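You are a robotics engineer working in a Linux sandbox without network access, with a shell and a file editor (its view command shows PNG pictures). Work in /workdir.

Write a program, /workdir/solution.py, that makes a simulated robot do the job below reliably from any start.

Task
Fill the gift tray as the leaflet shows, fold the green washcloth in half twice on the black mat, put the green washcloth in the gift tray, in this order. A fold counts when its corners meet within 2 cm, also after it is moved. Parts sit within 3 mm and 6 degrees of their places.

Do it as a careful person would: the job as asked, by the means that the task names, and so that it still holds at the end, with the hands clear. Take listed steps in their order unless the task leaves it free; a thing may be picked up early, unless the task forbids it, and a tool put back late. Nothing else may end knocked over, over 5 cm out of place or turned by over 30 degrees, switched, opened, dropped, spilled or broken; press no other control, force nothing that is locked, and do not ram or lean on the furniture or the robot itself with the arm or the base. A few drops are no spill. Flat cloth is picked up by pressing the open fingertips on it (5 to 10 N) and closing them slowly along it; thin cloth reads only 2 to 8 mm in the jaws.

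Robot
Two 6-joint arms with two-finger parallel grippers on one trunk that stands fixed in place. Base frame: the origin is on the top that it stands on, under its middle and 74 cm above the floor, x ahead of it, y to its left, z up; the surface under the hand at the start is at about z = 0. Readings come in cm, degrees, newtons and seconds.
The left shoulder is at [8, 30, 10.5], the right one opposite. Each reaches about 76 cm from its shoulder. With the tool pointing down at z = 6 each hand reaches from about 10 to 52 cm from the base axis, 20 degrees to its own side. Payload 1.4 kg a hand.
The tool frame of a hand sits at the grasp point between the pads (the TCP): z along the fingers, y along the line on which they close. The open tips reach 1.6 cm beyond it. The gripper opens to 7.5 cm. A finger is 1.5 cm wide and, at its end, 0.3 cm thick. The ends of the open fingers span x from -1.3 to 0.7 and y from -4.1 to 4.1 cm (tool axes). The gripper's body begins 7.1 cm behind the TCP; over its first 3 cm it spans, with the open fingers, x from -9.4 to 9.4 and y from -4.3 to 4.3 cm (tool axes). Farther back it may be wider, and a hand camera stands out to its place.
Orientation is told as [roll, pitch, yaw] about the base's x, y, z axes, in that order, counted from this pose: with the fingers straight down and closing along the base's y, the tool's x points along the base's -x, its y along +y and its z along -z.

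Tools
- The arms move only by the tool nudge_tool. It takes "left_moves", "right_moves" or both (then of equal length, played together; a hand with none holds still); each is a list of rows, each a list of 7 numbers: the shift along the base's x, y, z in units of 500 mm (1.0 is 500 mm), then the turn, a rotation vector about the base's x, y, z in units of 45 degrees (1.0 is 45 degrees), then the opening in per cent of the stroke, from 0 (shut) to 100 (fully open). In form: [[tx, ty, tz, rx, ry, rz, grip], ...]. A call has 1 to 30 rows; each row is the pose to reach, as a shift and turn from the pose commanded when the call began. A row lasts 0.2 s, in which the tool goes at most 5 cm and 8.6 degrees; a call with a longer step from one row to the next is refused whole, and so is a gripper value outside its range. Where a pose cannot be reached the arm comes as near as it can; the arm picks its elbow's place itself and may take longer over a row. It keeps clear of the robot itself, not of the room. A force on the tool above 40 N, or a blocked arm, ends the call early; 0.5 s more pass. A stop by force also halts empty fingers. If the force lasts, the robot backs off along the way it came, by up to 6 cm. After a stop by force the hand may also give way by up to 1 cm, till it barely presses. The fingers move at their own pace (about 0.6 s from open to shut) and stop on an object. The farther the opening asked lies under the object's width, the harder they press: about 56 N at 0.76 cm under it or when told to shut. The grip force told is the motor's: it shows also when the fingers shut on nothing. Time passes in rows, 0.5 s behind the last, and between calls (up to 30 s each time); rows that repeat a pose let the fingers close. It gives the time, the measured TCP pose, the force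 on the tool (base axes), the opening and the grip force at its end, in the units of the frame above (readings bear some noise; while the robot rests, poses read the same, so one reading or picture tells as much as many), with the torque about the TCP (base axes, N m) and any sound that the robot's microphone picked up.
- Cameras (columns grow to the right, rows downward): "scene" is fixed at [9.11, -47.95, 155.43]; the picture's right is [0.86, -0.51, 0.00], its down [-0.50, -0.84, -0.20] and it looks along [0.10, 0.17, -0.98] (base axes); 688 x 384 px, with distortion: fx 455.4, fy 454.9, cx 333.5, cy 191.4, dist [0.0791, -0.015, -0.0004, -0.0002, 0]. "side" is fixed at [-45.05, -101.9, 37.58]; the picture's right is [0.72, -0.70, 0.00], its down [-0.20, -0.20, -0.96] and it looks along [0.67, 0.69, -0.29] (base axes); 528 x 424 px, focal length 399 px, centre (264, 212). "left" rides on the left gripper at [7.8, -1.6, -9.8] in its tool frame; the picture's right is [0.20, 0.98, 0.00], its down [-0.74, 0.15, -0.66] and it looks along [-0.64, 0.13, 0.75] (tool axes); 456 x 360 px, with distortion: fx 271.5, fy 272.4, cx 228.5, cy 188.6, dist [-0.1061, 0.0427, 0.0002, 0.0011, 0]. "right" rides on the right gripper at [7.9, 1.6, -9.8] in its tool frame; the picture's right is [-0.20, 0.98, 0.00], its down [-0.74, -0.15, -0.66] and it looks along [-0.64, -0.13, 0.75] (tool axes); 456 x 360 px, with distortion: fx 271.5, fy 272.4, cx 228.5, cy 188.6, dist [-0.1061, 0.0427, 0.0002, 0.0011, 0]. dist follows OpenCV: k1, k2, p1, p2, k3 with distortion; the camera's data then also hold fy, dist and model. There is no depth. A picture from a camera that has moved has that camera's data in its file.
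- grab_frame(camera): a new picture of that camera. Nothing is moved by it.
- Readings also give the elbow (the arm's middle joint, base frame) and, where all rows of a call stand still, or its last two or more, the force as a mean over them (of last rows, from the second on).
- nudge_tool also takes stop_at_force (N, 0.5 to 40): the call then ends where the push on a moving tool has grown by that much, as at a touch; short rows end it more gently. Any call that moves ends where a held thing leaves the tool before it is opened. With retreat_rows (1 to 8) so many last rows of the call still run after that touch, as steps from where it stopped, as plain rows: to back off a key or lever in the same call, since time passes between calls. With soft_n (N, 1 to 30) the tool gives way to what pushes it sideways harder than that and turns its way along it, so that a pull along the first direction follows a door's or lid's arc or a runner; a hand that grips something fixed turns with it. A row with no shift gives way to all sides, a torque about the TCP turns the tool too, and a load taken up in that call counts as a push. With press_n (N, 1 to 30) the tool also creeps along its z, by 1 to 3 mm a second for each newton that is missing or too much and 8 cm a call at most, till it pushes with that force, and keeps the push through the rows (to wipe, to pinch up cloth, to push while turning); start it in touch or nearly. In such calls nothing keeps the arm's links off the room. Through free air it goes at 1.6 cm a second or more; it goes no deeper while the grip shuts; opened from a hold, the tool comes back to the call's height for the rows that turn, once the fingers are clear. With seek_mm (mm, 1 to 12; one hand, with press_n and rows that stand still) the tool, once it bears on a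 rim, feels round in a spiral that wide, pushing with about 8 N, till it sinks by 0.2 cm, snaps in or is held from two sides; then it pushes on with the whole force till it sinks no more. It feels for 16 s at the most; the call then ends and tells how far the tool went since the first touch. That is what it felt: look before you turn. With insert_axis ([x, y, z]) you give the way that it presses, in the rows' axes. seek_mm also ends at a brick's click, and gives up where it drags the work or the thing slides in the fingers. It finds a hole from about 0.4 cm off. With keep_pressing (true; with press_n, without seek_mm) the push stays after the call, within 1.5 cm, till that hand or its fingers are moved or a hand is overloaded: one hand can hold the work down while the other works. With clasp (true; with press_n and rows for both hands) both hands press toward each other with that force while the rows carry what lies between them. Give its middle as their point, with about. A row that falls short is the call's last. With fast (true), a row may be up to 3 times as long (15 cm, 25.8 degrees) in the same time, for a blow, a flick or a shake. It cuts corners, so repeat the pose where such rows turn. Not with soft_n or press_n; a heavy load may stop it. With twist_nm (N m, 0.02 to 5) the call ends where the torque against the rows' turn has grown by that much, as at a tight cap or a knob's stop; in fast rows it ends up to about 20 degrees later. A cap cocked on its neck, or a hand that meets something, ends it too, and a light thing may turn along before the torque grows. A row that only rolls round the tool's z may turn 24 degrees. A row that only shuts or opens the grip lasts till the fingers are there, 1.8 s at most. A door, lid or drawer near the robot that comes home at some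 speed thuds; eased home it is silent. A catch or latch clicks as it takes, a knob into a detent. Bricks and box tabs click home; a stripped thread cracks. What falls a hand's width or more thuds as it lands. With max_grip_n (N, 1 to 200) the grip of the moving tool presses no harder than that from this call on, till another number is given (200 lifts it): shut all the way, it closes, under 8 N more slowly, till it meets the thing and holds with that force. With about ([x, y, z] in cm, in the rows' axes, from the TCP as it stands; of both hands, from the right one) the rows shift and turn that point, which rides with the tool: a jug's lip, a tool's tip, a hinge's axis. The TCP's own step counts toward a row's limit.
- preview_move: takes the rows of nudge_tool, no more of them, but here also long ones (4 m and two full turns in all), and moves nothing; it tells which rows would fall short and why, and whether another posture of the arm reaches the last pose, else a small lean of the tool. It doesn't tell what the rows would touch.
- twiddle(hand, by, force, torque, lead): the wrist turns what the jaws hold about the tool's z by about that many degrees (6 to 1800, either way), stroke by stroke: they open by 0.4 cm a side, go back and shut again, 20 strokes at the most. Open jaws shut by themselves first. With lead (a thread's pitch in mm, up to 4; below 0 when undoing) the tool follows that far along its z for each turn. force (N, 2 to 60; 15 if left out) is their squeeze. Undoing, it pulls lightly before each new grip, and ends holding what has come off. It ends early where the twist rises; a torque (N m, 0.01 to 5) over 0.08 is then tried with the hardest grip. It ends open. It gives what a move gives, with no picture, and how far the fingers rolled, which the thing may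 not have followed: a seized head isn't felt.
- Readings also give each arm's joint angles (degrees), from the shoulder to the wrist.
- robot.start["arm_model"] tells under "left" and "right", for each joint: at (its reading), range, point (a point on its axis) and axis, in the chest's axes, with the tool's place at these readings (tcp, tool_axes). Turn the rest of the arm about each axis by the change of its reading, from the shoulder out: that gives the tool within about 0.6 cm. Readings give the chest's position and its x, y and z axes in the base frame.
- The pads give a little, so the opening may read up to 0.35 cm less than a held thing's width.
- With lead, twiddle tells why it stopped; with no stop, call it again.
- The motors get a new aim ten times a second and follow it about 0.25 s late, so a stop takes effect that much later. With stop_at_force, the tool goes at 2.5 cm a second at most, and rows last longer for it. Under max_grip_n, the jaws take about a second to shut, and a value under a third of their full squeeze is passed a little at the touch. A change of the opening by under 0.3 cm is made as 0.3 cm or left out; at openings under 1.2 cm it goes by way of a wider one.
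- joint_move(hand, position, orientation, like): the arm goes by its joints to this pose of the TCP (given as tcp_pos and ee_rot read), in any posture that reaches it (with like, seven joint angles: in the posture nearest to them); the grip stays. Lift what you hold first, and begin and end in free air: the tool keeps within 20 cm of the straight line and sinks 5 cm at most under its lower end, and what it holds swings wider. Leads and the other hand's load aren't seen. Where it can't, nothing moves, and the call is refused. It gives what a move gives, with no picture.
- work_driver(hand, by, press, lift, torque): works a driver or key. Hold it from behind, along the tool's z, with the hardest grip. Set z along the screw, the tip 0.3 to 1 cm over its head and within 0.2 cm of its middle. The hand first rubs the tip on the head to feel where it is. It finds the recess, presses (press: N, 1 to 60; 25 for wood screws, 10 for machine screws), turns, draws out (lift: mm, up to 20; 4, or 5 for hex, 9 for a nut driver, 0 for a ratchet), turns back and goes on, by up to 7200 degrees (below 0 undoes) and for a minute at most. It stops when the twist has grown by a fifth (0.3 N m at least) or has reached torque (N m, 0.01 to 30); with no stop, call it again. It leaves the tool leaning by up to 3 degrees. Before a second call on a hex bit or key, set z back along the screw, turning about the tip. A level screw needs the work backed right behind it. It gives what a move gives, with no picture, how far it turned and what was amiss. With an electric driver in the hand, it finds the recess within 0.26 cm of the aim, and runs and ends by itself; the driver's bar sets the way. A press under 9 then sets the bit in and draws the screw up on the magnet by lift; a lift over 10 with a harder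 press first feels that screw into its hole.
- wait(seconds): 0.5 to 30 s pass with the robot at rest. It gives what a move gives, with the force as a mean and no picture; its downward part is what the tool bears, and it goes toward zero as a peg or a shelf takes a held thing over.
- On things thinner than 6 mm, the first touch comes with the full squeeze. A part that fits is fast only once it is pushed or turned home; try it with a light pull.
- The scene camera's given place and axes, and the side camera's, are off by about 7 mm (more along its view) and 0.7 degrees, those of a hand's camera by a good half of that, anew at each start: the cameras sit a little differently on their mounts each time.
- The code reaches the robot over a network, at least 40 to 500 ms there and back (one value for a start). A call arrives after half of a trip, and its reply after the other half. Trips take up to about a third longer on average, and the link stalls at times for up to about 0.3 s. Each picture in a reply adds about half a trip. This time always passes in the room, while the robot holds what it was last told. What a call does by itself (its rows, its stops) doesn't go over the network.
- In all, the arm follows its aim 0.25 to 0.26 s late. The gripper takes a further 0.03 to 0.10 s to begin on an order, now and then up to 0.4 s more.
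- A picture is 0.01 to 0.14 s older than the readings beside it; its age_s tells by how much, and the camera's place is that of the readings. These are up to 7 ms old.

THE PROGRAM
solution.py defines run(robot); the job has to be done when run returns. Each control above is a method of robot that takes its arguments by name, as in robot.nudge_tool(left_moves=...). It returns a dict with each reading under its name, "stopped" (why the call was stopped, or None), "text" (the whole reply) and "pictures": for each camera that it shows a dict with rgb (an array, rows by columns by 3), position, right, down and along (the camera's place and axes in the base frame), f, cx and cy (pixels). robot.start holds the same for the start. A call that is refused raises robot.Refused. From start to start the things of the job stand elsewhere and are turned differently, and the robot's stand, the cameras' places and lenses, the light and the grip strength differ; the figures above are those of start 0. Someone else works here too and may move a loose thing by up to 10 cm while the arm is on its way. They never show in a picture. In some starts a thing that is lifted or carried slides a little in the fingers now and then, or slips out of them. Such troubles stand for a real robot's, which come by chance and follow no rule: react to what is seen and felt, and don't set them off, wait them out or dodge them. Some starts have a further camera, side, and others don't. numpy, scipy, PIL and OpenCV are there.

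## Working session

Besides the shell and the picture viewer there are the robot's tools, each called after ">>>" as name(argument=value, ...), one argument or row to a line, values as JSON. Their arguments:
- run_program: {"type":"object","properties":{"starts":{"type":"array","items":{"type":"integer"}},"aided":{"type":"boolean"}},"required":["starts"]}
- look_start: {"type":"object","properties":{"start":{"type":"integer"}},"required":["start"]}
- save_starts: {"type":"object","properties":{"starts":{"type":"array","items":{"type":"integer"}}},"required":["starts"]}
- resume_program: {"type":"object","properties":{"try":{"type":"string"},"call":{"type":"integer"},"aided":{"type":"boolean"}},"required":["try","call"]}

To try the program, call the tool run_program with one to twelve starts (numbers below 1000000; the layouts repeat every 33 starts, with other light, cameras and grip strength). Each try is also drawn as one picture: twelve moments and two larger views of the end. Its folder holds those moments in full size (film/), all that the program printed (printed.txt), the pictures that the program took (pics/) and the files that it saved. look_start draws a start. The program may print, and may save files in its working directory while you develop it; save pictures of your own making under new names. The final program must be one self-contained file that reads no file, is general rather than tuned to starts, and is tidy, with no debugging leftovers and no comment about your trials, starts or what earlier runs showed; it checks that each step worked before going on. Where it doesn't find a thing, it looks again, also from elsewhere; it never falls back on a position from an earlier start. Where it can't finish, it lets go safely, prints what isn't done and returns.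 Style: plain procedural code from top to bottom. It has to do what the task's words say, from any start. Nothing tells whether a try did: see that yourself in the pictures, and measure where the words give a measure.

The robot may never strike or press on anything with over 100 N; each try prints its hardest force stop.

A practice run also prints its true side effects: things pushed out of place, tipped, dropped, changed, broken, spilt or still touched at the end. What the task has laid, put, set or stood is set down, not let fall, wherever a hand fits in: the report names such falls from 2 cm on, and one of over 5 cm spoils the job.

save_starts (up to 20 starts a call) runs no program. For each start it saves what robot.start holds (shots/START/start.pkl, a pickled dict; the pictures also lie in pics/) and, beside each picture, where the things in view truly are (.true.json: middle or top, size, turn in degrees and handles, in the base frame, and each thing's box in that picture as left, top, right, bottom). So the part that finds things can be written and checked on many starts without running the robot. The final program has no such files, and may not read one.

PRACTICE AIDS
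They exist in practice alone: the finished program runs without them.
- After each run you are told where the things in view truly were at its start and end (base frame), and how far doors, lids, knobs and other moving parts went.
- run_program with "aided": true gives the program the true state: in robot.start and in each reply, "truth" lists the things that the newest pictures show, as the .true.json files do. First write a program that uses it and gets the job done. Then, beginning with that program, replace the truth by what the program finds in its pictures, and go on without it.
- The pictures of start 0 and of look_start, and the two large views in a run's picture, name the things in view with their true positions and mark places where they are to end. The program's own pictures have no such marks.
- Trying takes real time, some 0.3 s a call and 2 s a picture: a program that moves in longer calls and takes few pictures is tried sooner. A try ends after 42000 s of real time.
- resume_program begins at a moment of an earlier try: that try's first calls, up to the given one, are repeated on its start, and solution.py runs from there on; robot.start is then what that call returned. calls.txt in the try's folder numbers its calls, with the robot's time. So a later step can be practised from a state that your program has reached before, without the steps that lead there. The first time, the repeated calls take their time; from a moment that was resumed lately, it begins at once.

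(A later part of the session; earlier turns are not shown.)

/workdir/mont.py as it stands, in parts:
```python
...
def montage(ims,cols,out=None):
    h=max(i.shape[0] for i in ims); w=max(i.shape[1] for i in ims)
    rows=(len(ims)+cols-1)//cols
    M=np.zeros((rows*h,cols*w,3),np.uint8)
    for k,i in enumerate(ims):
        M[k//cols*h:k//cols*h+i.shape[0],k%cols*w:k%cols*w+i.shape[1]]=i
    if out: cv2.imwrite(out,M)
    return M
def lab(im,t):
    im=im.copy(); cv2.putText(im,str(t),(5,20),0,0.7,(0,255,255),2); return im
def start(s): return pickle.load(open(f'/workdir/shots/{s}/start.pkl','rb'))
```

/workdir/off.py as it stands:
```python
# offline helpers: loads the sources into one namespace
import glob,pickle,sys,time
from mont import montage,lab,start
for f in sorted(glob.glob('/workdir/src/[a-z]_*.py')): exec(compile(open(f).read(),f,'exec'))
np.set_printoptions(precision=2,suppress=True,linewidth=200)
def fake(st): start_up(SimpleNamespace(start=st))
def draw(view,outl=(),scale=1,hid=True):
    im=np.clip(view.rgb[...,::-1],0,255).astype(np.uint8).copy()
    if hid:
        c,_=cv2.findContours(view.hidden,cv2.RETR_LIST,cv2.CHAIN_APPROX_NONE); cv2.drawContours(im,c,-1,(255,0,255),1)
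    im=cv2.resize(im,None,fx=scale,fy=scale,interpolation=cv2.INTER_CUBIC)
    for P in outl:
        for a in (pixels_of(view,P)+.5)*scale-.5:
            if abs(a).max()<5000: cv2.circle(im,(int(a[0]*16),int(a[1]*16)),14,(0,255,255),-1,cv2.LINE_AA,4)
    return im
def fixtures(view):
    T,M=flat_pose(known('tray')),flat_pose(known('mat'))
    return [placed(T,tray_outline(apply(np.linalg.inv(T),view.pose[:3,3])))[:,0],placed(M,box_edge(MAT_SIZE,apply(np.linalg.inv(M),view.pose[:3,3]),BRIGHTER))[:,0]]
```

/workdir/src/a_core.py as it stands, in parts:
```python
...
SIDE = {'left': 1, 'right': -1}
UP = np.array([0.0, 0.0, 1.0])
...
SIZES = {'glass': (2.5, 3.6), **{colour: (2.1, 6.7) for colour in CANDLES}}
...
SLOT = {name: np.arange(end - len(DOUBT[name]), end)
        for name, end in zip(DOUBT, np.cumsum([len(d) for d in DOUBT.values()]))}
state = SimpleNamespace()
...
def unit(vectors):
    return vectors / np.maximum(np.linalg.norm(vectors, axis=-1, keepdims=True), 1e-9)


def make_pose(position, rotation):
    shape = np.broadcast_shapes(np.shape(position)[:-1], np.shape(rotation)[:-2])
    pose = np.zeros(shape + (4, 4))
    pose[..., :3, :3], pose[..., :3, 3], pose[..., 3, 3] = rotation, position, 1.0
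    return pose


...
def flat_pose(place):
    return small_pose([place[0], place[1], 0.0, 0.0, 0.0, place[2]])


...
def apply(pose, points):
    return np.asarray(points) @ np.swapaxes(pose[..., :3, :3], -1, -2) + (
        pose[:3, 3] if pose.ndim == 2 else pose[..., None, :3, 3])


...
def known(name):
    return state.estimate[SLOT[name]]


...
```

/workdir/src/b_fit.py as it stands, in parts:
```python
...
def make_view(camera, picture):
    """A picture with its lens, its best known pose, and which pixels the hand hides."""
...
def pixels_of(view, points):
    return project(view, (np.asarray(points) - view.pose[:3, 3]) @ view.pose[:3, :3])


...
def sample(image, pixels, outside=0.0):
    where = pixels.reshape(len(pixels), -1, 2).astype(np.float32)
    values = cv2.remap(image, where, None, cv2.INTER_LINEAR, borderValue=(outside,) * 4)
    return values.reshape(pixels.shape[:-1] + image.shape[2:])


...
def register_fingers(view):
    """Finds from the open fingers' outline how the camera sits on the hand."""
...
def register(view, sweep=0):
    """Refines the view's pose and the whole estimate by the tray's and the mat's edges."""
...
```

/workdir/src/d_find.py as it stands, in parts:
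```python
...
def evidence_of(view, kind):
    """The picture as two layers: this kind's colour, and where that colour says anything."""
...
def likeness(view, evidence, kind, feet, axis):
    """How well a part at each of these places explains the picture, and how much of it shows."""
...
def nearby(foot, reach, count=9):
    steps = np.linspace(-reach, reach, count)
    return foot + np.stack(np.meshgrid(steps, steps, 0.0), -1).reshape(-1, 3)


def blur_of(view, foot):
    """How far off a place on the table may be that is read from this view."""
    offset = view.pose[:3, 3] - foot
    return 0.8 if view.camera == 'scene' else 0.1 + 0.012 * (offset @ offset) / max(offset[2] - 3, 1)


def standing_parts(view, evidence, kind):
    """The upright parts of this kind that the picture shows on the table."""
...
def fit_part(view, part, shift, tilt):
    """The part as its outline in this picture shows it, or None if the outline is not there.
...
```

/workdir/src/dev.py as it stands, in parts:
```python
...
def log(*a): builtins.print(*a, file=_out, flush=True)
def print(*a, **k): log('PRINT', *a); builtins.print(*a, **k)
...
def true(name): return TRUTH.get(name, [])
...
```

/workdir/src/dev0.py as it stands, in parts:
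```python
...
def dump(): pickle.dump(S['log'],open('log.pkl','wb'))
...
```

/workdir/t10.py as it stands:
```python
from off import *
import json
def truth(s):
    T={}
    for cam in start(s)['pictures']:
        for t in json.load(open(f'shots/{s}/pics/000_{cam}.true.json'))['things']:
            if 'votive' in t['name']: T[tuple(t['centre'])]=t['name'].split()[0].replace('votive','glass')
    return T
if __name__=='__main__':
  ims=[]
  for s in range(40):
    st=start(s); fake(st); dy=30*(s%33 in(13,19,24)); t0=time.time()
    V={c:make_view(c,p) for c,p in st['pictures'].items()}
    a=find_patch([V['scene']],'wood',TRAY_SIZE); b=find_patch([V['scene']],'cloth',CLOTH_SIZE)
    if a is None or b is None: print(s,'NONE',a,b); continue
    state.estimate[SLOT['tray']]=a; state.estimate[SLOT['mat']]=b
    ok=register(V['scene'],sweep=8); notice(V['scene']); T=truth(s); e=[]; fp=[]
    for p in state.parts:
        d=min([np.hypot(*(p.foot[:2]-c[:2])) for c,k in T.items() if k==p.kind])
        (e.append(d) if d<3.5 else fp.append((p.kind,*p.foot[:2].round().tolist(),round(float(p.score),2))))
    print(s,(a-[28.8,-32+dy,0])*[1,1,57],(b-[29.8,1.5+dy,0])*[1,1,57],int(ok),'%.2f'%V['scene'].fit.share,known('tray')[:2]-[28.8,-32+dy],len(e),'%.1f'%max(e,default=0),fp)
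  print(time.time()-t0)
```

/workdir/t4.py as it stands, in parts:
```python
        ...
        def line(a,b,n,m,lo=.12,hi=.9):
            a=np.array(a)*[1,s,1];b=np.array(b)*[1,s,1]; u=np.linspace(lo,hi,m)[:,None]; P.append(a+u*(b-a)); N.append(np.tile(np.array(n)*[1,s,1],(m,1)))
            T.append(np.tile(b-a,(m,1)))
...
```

View /workdir/start0/pics/000_scene.png

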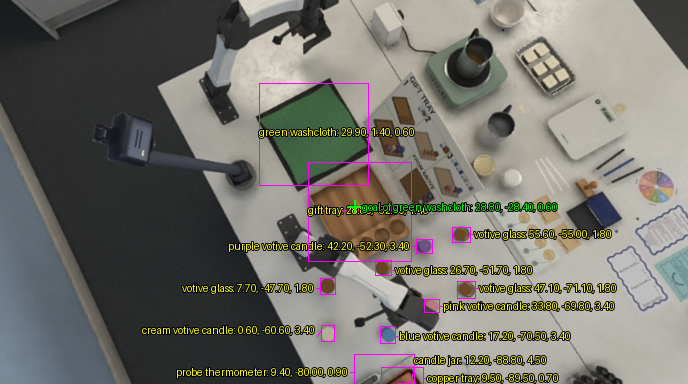

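View /workdir/start0/pics/000_right.png

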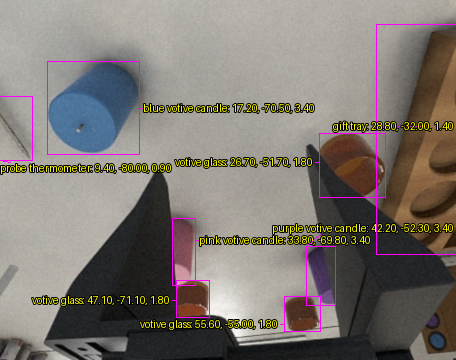

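```bash
cd /workdir && ls runs | tr '\n' ' '; cat cv.py mont.py; python3 - <<'E'
import pickle,glob
for d in ['runs/003_start0','runs/005_start0','runs/006_start0']:
    try: L=pickle.load(open(d+'/log.pkl','rb'))
    except Exception as e: print(d,e); continue
    print(d,len(L),[ (x.get('n'),x.get('cam'),x.get('tag')) for x in L if isinstance(x,dict) and 'pic' in x][:40])
E
```

```text
003_start0 004_start0 004_start1 004_start2 005_start0 005_start1 005_start2 005_start4 005_start5 005_start6 006_start0 006_start1 006_start13 006_start2 006_start3 006_start4 007_start0 007_start1 007_start2 007_start4 007_start5 007_start6 007_start7 007_start8 008_start0 008_start1 008_start2 008_start4 008_start5 008_start6 008_start7 008_start8 009_start0 009_start1 009_start10 009_start11 009_start12 009_start2 009_start4 009_start5 009_start6 009_start7 009_start8 009_start9 010_start0 010_start1 010_start10 010_start11 010_start12 010_start2 010_start4 010_start5 010_start6 010_start7 010_start8 010_start9 # cv.py cams(comma) tagfilter(regex) cols dirs... -> v/a.png
import sys,re
from mont import *; from geo import *
def crop(c,P,half,size=380):
    q=proj(c,P); d=(np.array(P)-c['position'])@c['along']; h=half*c['f']/d
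    M=np.array([[size/2/h,0,size/2-q[0]*size/2/h],[0,size/2/h,size/2-q[1]*size/2/h]])
    return cv2.warpAffine(np.ascontiguousarray(c['rgb'][...,::-1]),M,(size,size),flags=cv2.INTER_CUBIC)
if __name__=='__main__':
  ims=[]; n=int(sys.argv[3]); W=min(456,1900//n)
  for d in sys.argv[4:]:
    for e in pickle.load(open(f'{d}/log.pkl','rb')):
        if e['kind']=='pic' and e['cam'] in sys.argv[1].split(',') and re.search(sys.argv[2],e['tag']+' '+e['who']+' #%d '%e['n']):
            c=e['pic']; s=d.split('start')[1]; y0=31 if int(s.split('_')[0])%33 in(13,19,24) else 1
            im=crop(c,[30,y0-(14 if re.search('tr|END',e['tag']) else 0),3],22,W)[W//10:W-W//9] if e['cam'] in('scene','side') else cv2.resize(c['rgb'][::-1,::-1,::-1],(W,W*360//456),interpolation=cv2.INTER_AREA)
            ims.append(lab(im,s+' '+(e['tag'] or '#%d'%e['n'])))
  montage(ims,n,'v/a.png')
import cv2,numpy as np,pickle
def montage(ims,cols,out=None):
    h=max(i.shape[0] for i in ims); w=max(i.shape[1] for i in ims)
    rows=(len(ims)+cols-1)//cols
    M=np.zeros((rows*h,cols*w,3),np.uint8)
    for k,i in enumerate(ims):
        M[k//cols*h:k//cols*h+i.shape[0],k%cols*w:k%cols*w+i.shape[1]]=i
    if out: cv2.imwrite(out,M)
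    return M
def lab(im,t):
    im=im.copy(); cv2.putText(im,str(t),(5,20),0,0.7,(0,255,255),2); return im
def start(s): return pickle.load(open(f'/workdir/shots/{s}/start.pkl','rb'))
runs/003_start0 8 []
runs/005_start0 13 [(None, 'left', 'pinched'), (None, 'scene', 'pinched'), (None, 'side', 'pinched'), (None, 'scene', '45'), (None, 'side', '45'), (None, 'scene', '90'), (None, 'side', '90'), (None, 'scene', '180'), (None, 'side', '180'), (None, 'left', '180'), (None, 'left', 'end'), (None, 'scene', 'end'), (None, 'side', 'end')]
runs/006_start0 69 [(2, 'left', ''), (3, 'right', ''), (5, 'left', ''), (6, 'right', ''), (8, 'left', ''), (9, 'right', ''), (11, 'left', ''), (12, 'right', ''), (14, 'left', ''), (15, 'right', ''), (18, 'left', ''), (19, 'right', ''), (21, 'left', ''), (22, 'right', ''), (24, 'left', ''), (25, 'right', ''), (27, 'left', ''), (28, 'right', ''), (30, 'left', ''), (31, 'right', ''), (33, 'left', ''), (34, 'right', ''), (36, 'left', ''), (37, 'right', ''), (39, 'left', ''), (40, 'right', ''), (42, 'left', ''), (43, 'right', ''), (45, 'left', ''), (46, 'right', ''), (48, 'left', ''), (49, 'right', ''), (51, 'left', ''), (52, 'right', ''), (54, 'left', ''), (55, 'right', ''), (57, 'left', ''), (58, 'right', ''), (61, 'left', ''), (62, 'right', '')]
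```

```bash
cd /workdir && cat > t11.py <<'E'
from t10 import *
im=np.full((760,900,3),255,np.uint8)
def P(x,y): return (int(450-(y+30)*7),int(620-x*7))
col=dict(glass=(0,90,180),blue=(255,100,0),purple=(200,0,140),cream=(0,200,200),pink=(170,130,255))
L={}
for s in range(33):
    T=truth(s); L[s]=[(k,c[0],c[1]) for c,k in T.items()]
    for c,k in T.items():
        cv2.circle(im,P(c[0],c[1]),5,col[k],1 if s in(13,19,24) else -1)
print([len(v) for v in L.values()])
pickle.dump(L,open('layouts.pkl','wb'))
for r in (15,30,45,60): cv2.circle(im,P(6,-30),r*7,(200,200,200))
cv2.rectangle(im,P(16.6,-46.2),P(41,-17.8),(0,0,0)); cv2.line(im,P(47,-46),P(47,-4),(0,0,0))
for x in range(-10,80,10): cv2.putText(im,str(x),(2,P(x,0)[1]),0,.4,(0,0,0))
for y in range(-90,40,10): cv2.putText(im,str(y),(P(0,y)[0]-10,750),0,.4,(0,0,0))
cv2.imwrite('v/a.png',im)
E
python3 t11.py
```

```text
[8, 8, 8, 8, 8, 8, 8, 8, 8, 8, 8, 8, 8, 8, 8, 8, 8, 8, 8, 8, 8, 8, 8, 8, 8, 8, 8, 8, 8, 8, 8, 8, 8]
```

View /workdir/v/a.png

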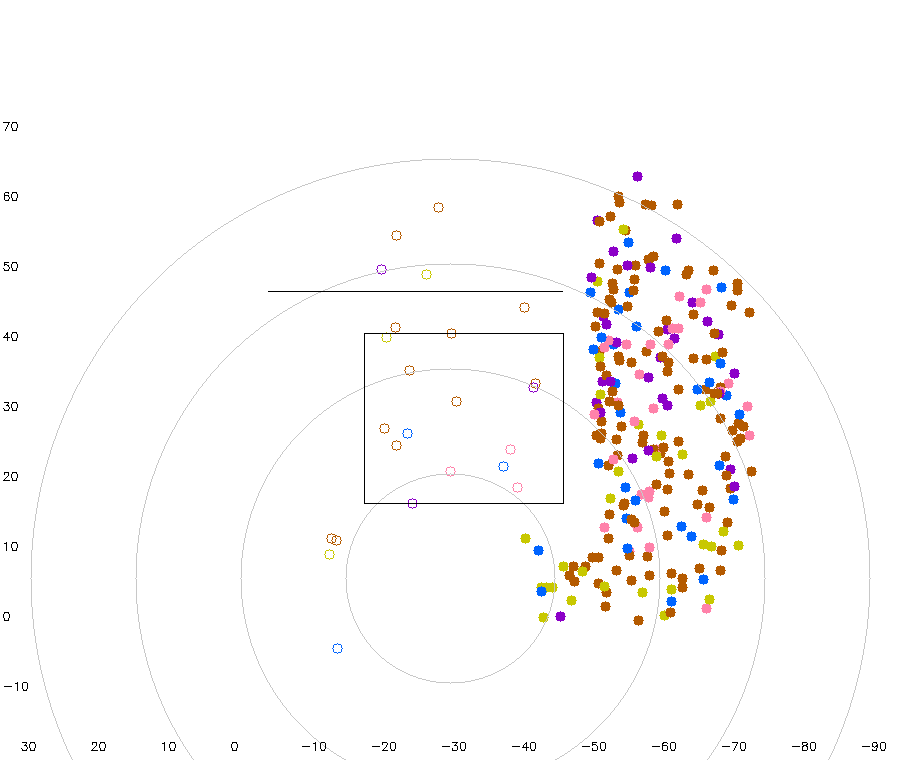

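```bash
cd /workdir && python3 cv.py right '.' 5 runs/006_start0 && python3 - <<'E'
import pickle
L=pickle.load(open('/workdir/runs/006_start0/log.pkl','rb'))
for e in L:
    if e['kind']=='pic' and e['cam']=='right': print(e['n'],e['r']['right_tcp_pos'],e['r']['right_ee_rot'])
t=[t for e in L if e['kind']=='pic' for t in e['truth'] if 'leaf' in t['name']][0]; print(t)
E
```

```text
3 [27.39, -24.92, 8.03] [0.2, -13.5, 53.4]
6 [15.32, -12.08, 19.36] [2.0, -28.9, 42.9]
9 [23.06, -14.25, 9.13] [-0.3, -24.7, 69.4]
12 [44.63, -40.71, 13.43] [-0.8, -24.9, 55.4]
15 [21.28, -44.93, 16.89] [2.0, -7.4, -73.5]
19 [18.94, -10.93, 15.39] [-1.7, 1.3, 84.8]
22 [23.26, -7.25, 19.3] [3.1, -16.5, -10.6]
25 [31.25, -33.38, 11.05] [4.0, -22.8, -62.7]
28 [34.82, -42.54, 14.85] [2.6, -21.3, -55.0]
31 [35.64, -20.17, 11.21] [-0.6, -13.5, 53.0]
34 [24.94, -13.95, 14.57] [1.2, -24.7, 52.2]
37 [29.32, -37.67, 11.12] [3.6, -20.9, -72.4]
40 [22.35, -10.48, 19.05] [2.6, -31.5, 34.2]
43 [18.19, -9.84, 21.14] [3.6, -29.5, 35.6]
46 [27.65, -1.04, 8.55] [3.4, -14.2, -21.5]
49 [26.65, -13.46, 8.97] [2.6, -33.5, 26.7]
52 [29.26, -43.74, 10.4] [-0.5, 1.8, -32.2]
55 [33.77, -29.97, 13.33] [1.0, -32.3, 33.4]
58 [20.1, -30.2, 17.14] [4.7, -23.6, -55.9]
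62 [27.5, -31.2, 15.17] [-3.4, 6.9, 69.7]
65 [27.42, -48.69, 12.29] [1.0, -11.6, -62.1]
68 [16.71, -40.8, 15.49] [-0.8, -17.1, -1.6]
{'name': 'leaflet', 'centre': [56.3, -24.7, 13.3], 'size': [42.0, 19.3, 26.5], 'yaw': -91.0, 'tilt': 0, 'foot_top_z': [0.0, 26.5]}
```

View /workdir/v/a.png

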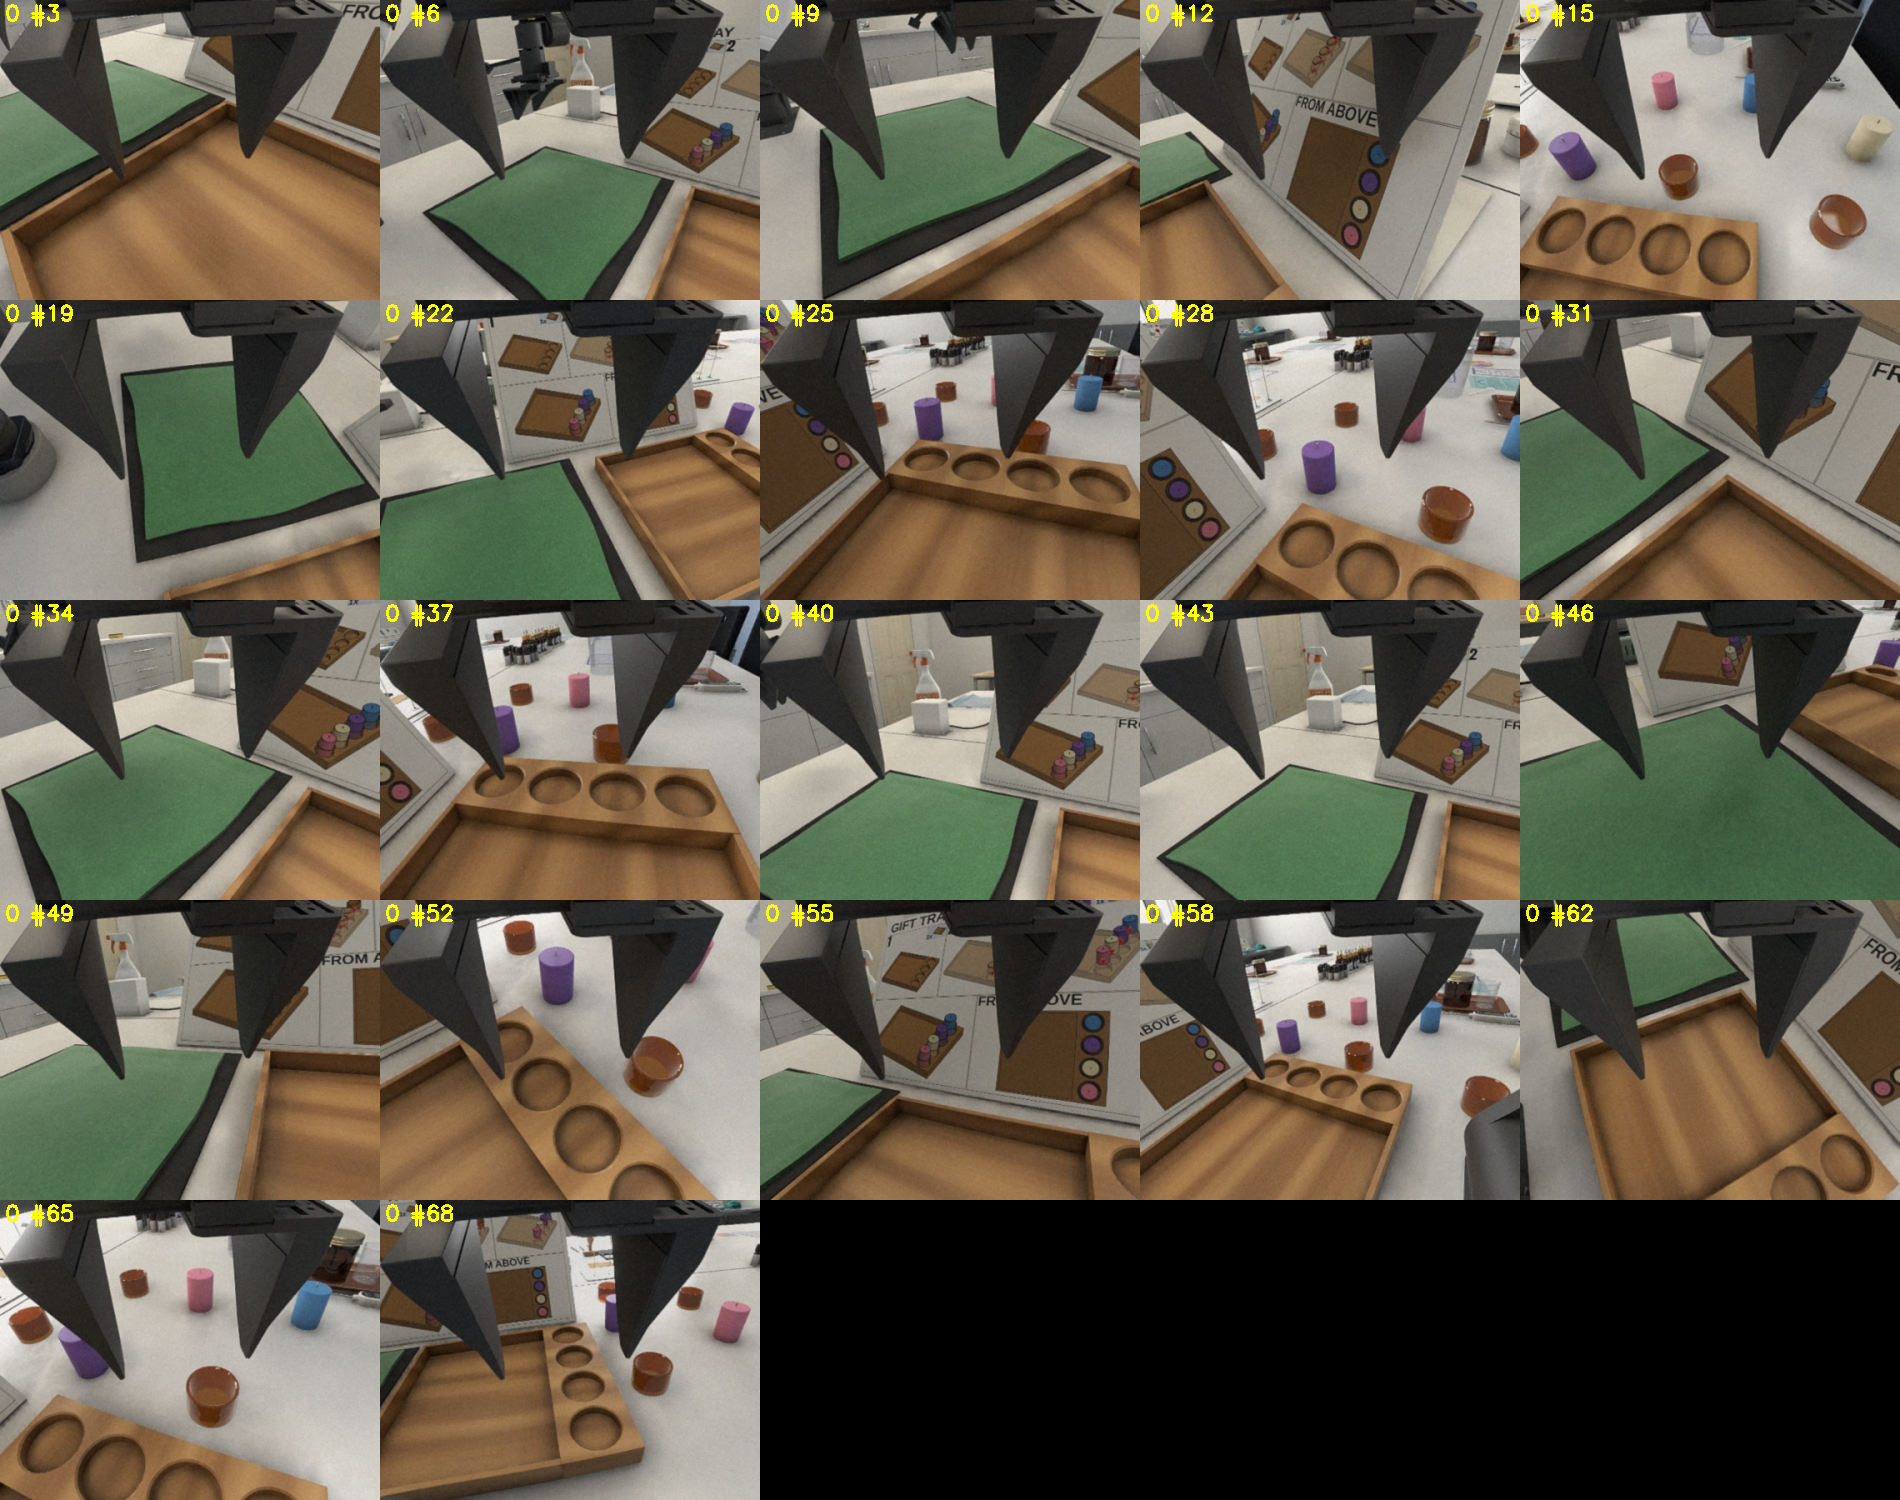

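```bash
cd /workdir && cat > t12.py <<'E'
from off import *
import json
def load(d,cams=('right',)):
    L=pickle.load(open(d+'/log.pkl','rb')); st=L[0]['start']; fake(st)
    s=int(d.split('start')[1]); dy=30*(s%33 in(13,19,24))
    for h in SIDE: register_fingers(make_view(h,st['pictures'][h]))
    state.estimate[SLOT['tray']]=[28.8,-32+dy,0]; state.estimate[SLOT['mat']]=[29.8,1.5+dy,0]
    V={}
    for rep in range(2):
      for e in L:
        if e['kind']=='pic' and e['cam'] in cams:
            state.reading=e['r']; v=make_view(e['cam'],e['pic']); v.ok=register(v,sweep=45*(not V)); v.truth=e['truth']; V[e['n']]=v
    return V
if __name__=='__main__':
    S=set()
    for s in range(33):
        for t in json.load(open(f'shots/{s}/pics/000_scene.true.json'))['things']:
            if t['name']=='leaflet': print(s,t['centre'],t['yaw'],t['size'][1:],end=' | ')
    V=load('runs/006_start0'); print(); print(known('tray'),known('mat'))
    ims=[]
    for n in (55,12,68,28):
        v=V[n]; a=np.radians(57.3); u=np.array([np.cos(a),0,np.sin(a)]); 
        P=flat_pose([47.6,-24.7,np.radians(-1)]); P[:2,3]+=known('tray')[:2]-[28.8,-32]
        Y,U=np.meshgrid(np.arange(5,-25,-.0625),np.arange(20,-3,-.0625))
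        pts=apply(P,(Y[...,None]*[0,1,0]+U[...,None]*u).reshape(-1,3)).reshape(Y.shape+(3,))
        im=np.clip(sample(v.rgb,pixels_of(v,pts))[...,::-1]*1.3,0,255).astype(np.uint8).copy()
        for k in range(0,480,80): cv2.line(im,(k,0),(k,400),(0,255,0),1); cv2.line(im,(0,k),(480,k),(0,255,0),1)
        ims.append(lab(im,f'{n} {v.ok}'))
    montage(ims,2,'v/a.png')
E
python3 t12.py
```

```text
3 [56.7, -25.0, 13.3] -90.0 [19.3, 26.5] | 9 [56.7, -25.0, 13.3] -90.0 [19.3, 26.5] | 13 [56.3, 6.6, 13.3] -91.0 [19.3, 26.5] | 15 [56.7, -25.0, 13.3] -90.0 [19.3, 26.5] | 19 [56.7, 5.0, 13.3] -90.0 [19.3, 26.5] | 21 [56.7, -25.0, 13.3] -90.0 [19.3, 26.5] | 24 [56.7, 5.0, 13.3] -90.0 [19.3, 26.5] | 
[ 27.71 -32.63  -0.01] [29.14  0.99 -0.01]
```

View /workdir/v/a.png

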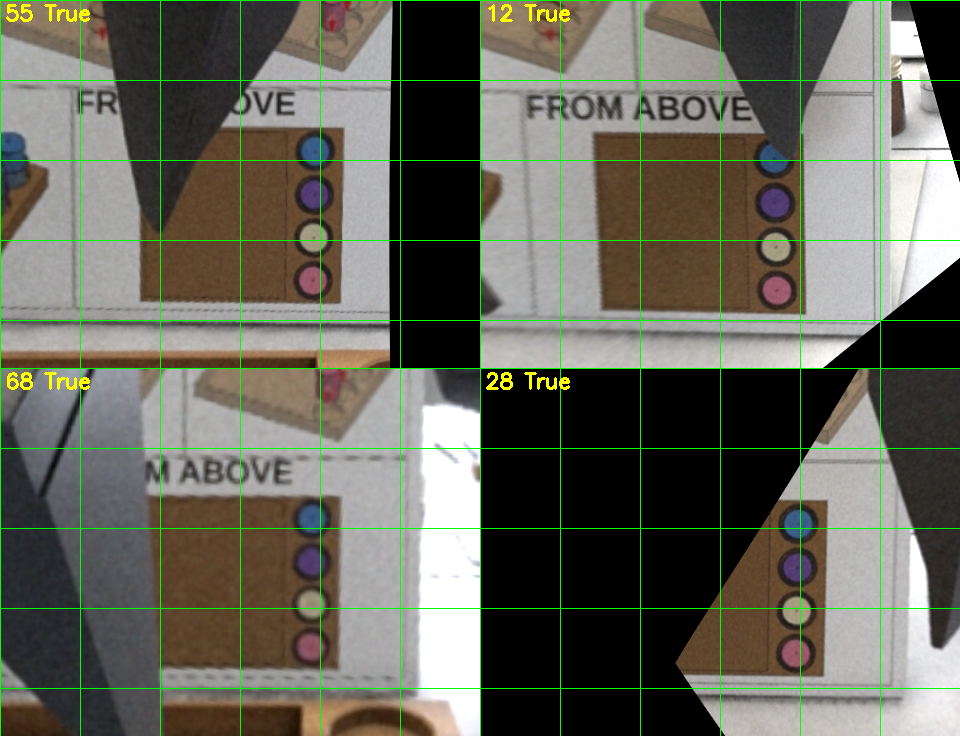

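```bash
cd /workdir && python3 - <<'E'
from off import *
import json,collections
seen=collections.defaultdict(list)
for s in range(33):
    T={}
    for cam in start(s)['pictures']:
        for t in json.load(open(f'shots/{s}/pics/000_{cam}.true.json'))['things']:
            if 'votive' not in t['name'] and 'centre' in t: T[t['name']]=t
    for n,t in T.items(): seen[n].append((s,t['centre'],t['size']))
for n,v in seen.items():
    c=np.array([x[1] for x in v if x[0] not in(13,19,24)]).reshape(-1,3); d=[x[1] for x in v if x[0] in(13,19,24)]
    print(n,len(v),v[0][2],c.min(0) if len(c) else '',c.max(0) if len(c) else '',d)
print([(s,start(s)['right_tcp_pos'],start(s)['left_tcp_pos']) for s in (1,2,3,13,19,24)])
montage([lab(cv2.resize(start(s)['pictures']['scene']['rgb'][...,::-1],None,fx=1.2,fy=1.2),s) for s in (13,19,24,3)],2,'v/a.png')
E
```

```text
Traceback (most recent call last):
  File "<stdin>", line 9, in <module>
KeyError: 'size'
```

View /workdir/v/a.png

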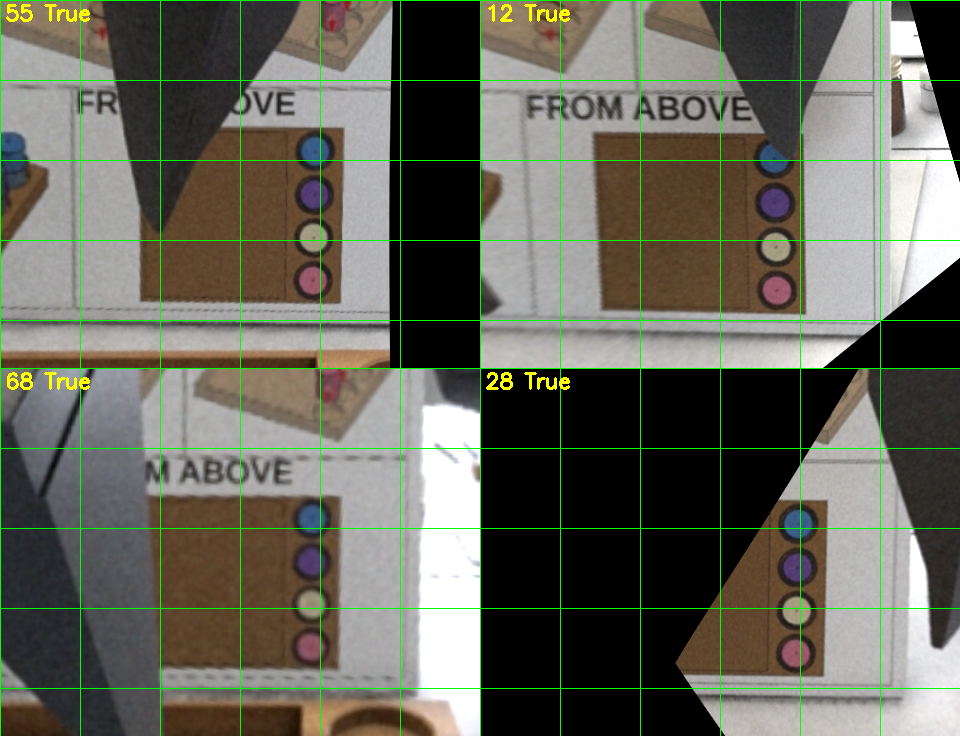

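```bash
cd /workdir && python3 - <<'E'
from off import *
import json,collections
seen=collections.defaultdict(list)
for s in range(33):
    T={}
    for cam in start(s)['pictures']:
        for t in json.load(open(f'shots/{s}/pics/000_{cam}.true.json'))['things']:
            if 'votive' not in t['name'] and 'centre' in t and 'size' in t: T[t['name']]=t
    for n,t in T.items(): seen[n].append((s,t['centre'],t['size']))
for n,v in seen.items():
    c=np.array([x[1][:2] for x in v if x[0] not in(13,19,24)]).reshape(-1,2); d=[x[1][:2] for x in v if x[0] in(13,19,24)]
    print(n,len(v),v[0][2],c.min(0) if len(c) else '',c.max(0) if len(c) else '',d)
print([(s,start(s)['right_tcp_pos'],start(s)['left_tcp_pos']) for s in (1,2,3,13,19,24)])
montage([lab(start(s)['pictures']['scene']['rgb'][...,::-1],s) for s in (13,19,24,3)],2,'v/a.png')
E
```

```text
probe thermometer 26 [24.3, 2.7, 1.7] [  9.4 -80. ] [  9.4 -80. ] []
jar lid 26 [7.4, 7.4, 1.4] [ 12.2 -88.8] [ 12.2 -88.8] []
candle jar 25 [7.2, 7.2, 8.6] [ 12.2 -88.8] [ 12.2 -88.8] []
gift tray 19 [28.4, 24.4, 2.8] [ 28.8 -32. ] [ 28.8 -32. ] [[28.8, -2.0], [28.8, -2.0], [28.8, -2.0]]
copper tray 23 [13.7, 19.2, 1.4] [  9.5 -89.5] [  9.5 -89.5] []
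plastic beaker 15 [5.2, 5.2, 6.6] [  4.9 -90. ] [  4.9 -90. ] []
leaflet 7 [42.0, 19.3, 26.5] [ 56.7 -25. ] [ 56.7 -25. ] [[56.3, 6.6], [56.7, 5.0], [56.7, 5.0]]
candle lid 4 [7.4, 7.4, 1.4] [ 72.8 -39. ] [ 72.8 -39. ] []
finished candle 4 [7.2, 7.2, 8.6] [ 72.8 -39. ] [ 72.8 -39. ] []
waxed wick 7 [1.9, 1.9, 12.0] [ 72.  -55.9] [ 72.  -55.9] [[72.0, -35.5], [72.0, -35.5], [72.0, -35.5]]
[(1, [18.77, -62.82, 11.74], [39.66, 29.66, 11.03]), (2, [18.77, -62.9, 11.75], [39.8, 29.64, 10.84]), (3, [39.74, -29.71, 12.23], [39.83, 29.69, 11.3]), (13, [39.7, -29.67, 11.77], [39.29, 29.68, 10.99]), (19, [39.44, -29.69, 12.11], [39.74, 29.66, 11.28]), (24, [39.73, -29.67, 11.85], [39.72, 29.65, 10.99])]
```

View /workdir/v/a.png

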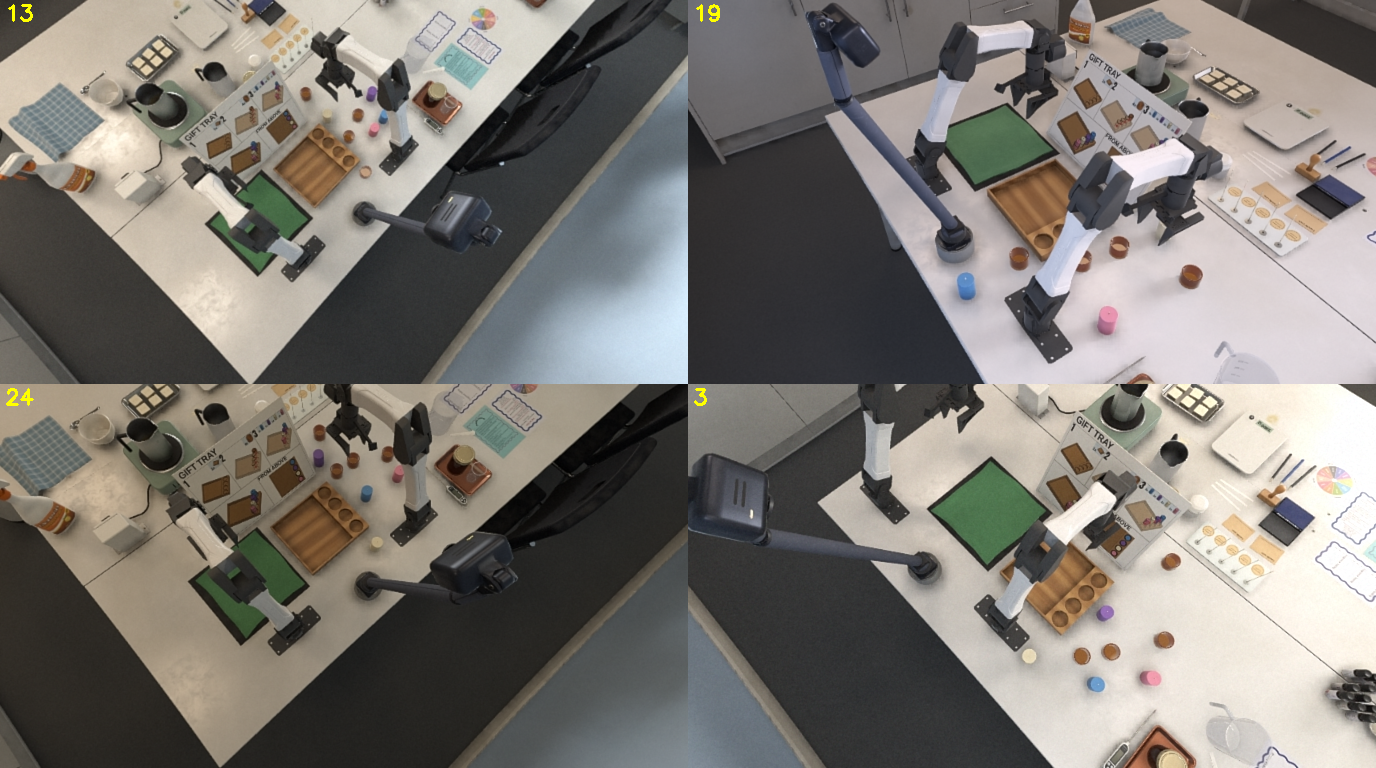

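```bash
cd /workdir && cat > t13.py <<'E'
from t12 import *
from t10 import truth
for d in sorted(glob.glob('runs/006_start*')):
    s=int(d.split('start')[1]); V=load(d); dy=30*(s%33 in(13,19,24)); off=known('tray')[:2]-[28.8,-32+dy]
    G=flat_pose(known('tray'))@np.linalg.inv(flat_pose([28.8,-32+dy,0]))
    u=unit(np.array([17,0,26.5])); state.leaflet=G@make_pose(np.array([56.2,-25+dy,13.3]),np.column_stack([np.cross([0,1,0],u),[0,1,0],u]))
    out=[];fp=[];t0=time.time();miss=[]
    for n,v in V.items():
        T=[(t['name'].split()[0].replace('votive','glass'),apply(G,np.r_[t['centre'][:2],0])) for t in v.truth if 'votive' in t['name']]
        for kind in SIZES:
            ev=evidence_of(v,kind); F=standing_parts(v,ev,kind)
            for p in F:
                e=min([np.hypot(*(p.foot-c)[:2]) for k,c in T if k==kind],default=99)
                if e<4:
                    c=min([c for k,c in T if k==kind],key=lambda c:np.hypot(*(p.foot-c)[:2]))
                    f=fit_part(v,p,[1.5,1.5,.1],1) if p.blur<1 else None
                    out.append((p.score,p.blur,e,np.hypot(*(f.foot-c)[:2]) if f else np.nan,f.share if f else 0,list(SIZES).index(kind)))
                else: fp.append((n,kind,*p.foot[:2].round().tolist(),round(float(p.score),2)))
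            for k,c in T:
                if k==kind and blur_of(v,c)<1.5 and not any(np.hypot(*(p.foot-c)[:2])<4 for p in F):
                    sc,sh=likeness(v,ev,k,nearby(c,1.5),UP)
                    if np.median(sh)>.7: miss.append((n,k,round(float(sc.max()),2)))
    o=np.array(out); near=o[:,1]<1
    print(s,len(o),'score',np.percentile(o[:,0],[0,10,50]),'err/blur',np.percentile(o[:,2]/o[:,1],[50,90,100]),'near',near.sum(),np.percentile(o[near,2],[50,100]),'fit',np.isnan(o[near,3]).sum(),np.nanpercentile(o[near,3],[50,100]),np.percentile(o[near,4],[10,50]),'%.1fs'%((time.time()-t0)/len(V)))
    print('   fp',fp,'miss',miss)
E
python3 t13.py
```

```text
0 30 score [0.57 0.65 0.77] err/blur [0.45 1.66 2.66] near 11 [0.36 0.54] fit 0 [0.21 0.33] [0.66 0.76] 0.2s
   fp [(25, 'blue', 16.0, -67.0, 0.6), (37, 'pink', 32.0, -66.0, 0.55), (58, 'blue', 15.0, -67.0, 0.56)] miss []
1 60 score [0.56 0.6  0.74] err/blur [0.44 1.99 2.62] near 18 [0.3  2.43] fit 1 [0.3  0.43] [0.67 0.8 ] 0.2s
   fp [(34, 'blue', 42.0, -51.0, 0.71), (52, 'cream', 36.0, -64.0, 0.65)] miss []
13 22 score [0.56 0.72 0.77] err/blur [0.59 0.93 2.01] near 15 [0.34 0.7 ] fit 1 [0.15 0.23] [0.63 0.81] 0.2s
   fp [] miss []
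2 36 score [0.59 0.68 0.75] err/blur [0.32 0.76 2.1 ] near 22 [0.28 0.67] fit 2 [0.24 0.59] [0.68 0.91] 0.2s
   fp [(39, 'cream', 47.0, 10.0, 0.61), (45, 'cream', 47.0, 10.0, 0.7), (60, 'pink', 4.0, -63.0, 0.62)] miss []
3 28 score [0.61 0.7  0.82] err/blur [0.38 0.79 3.24] near 16 [0.35 2.68] fit 0 [0.19 0.71] [0.64 0.9 ] 0.2s
   fp [(51, 'blue', 11.0, -66.0, 0.74), (51, 'blue', 16.0, -59.0, 0.61)] miss [(33, 'glass', 0.54)]
4 30 score [0.57 0.7  0.76] err/blur [0.3  0.64 2.12] near 11 [0.29 0.59] fit 0 [0.25 0.35] [0.64 0.89] 0.2s
   fp [(30, 'blue', 43.0, -52.0, 0.62), (30, 'pink', 18.0, -54.0, 0.57), (42, 'blue', 42.0, -52.0, 0.62)] miss []
```

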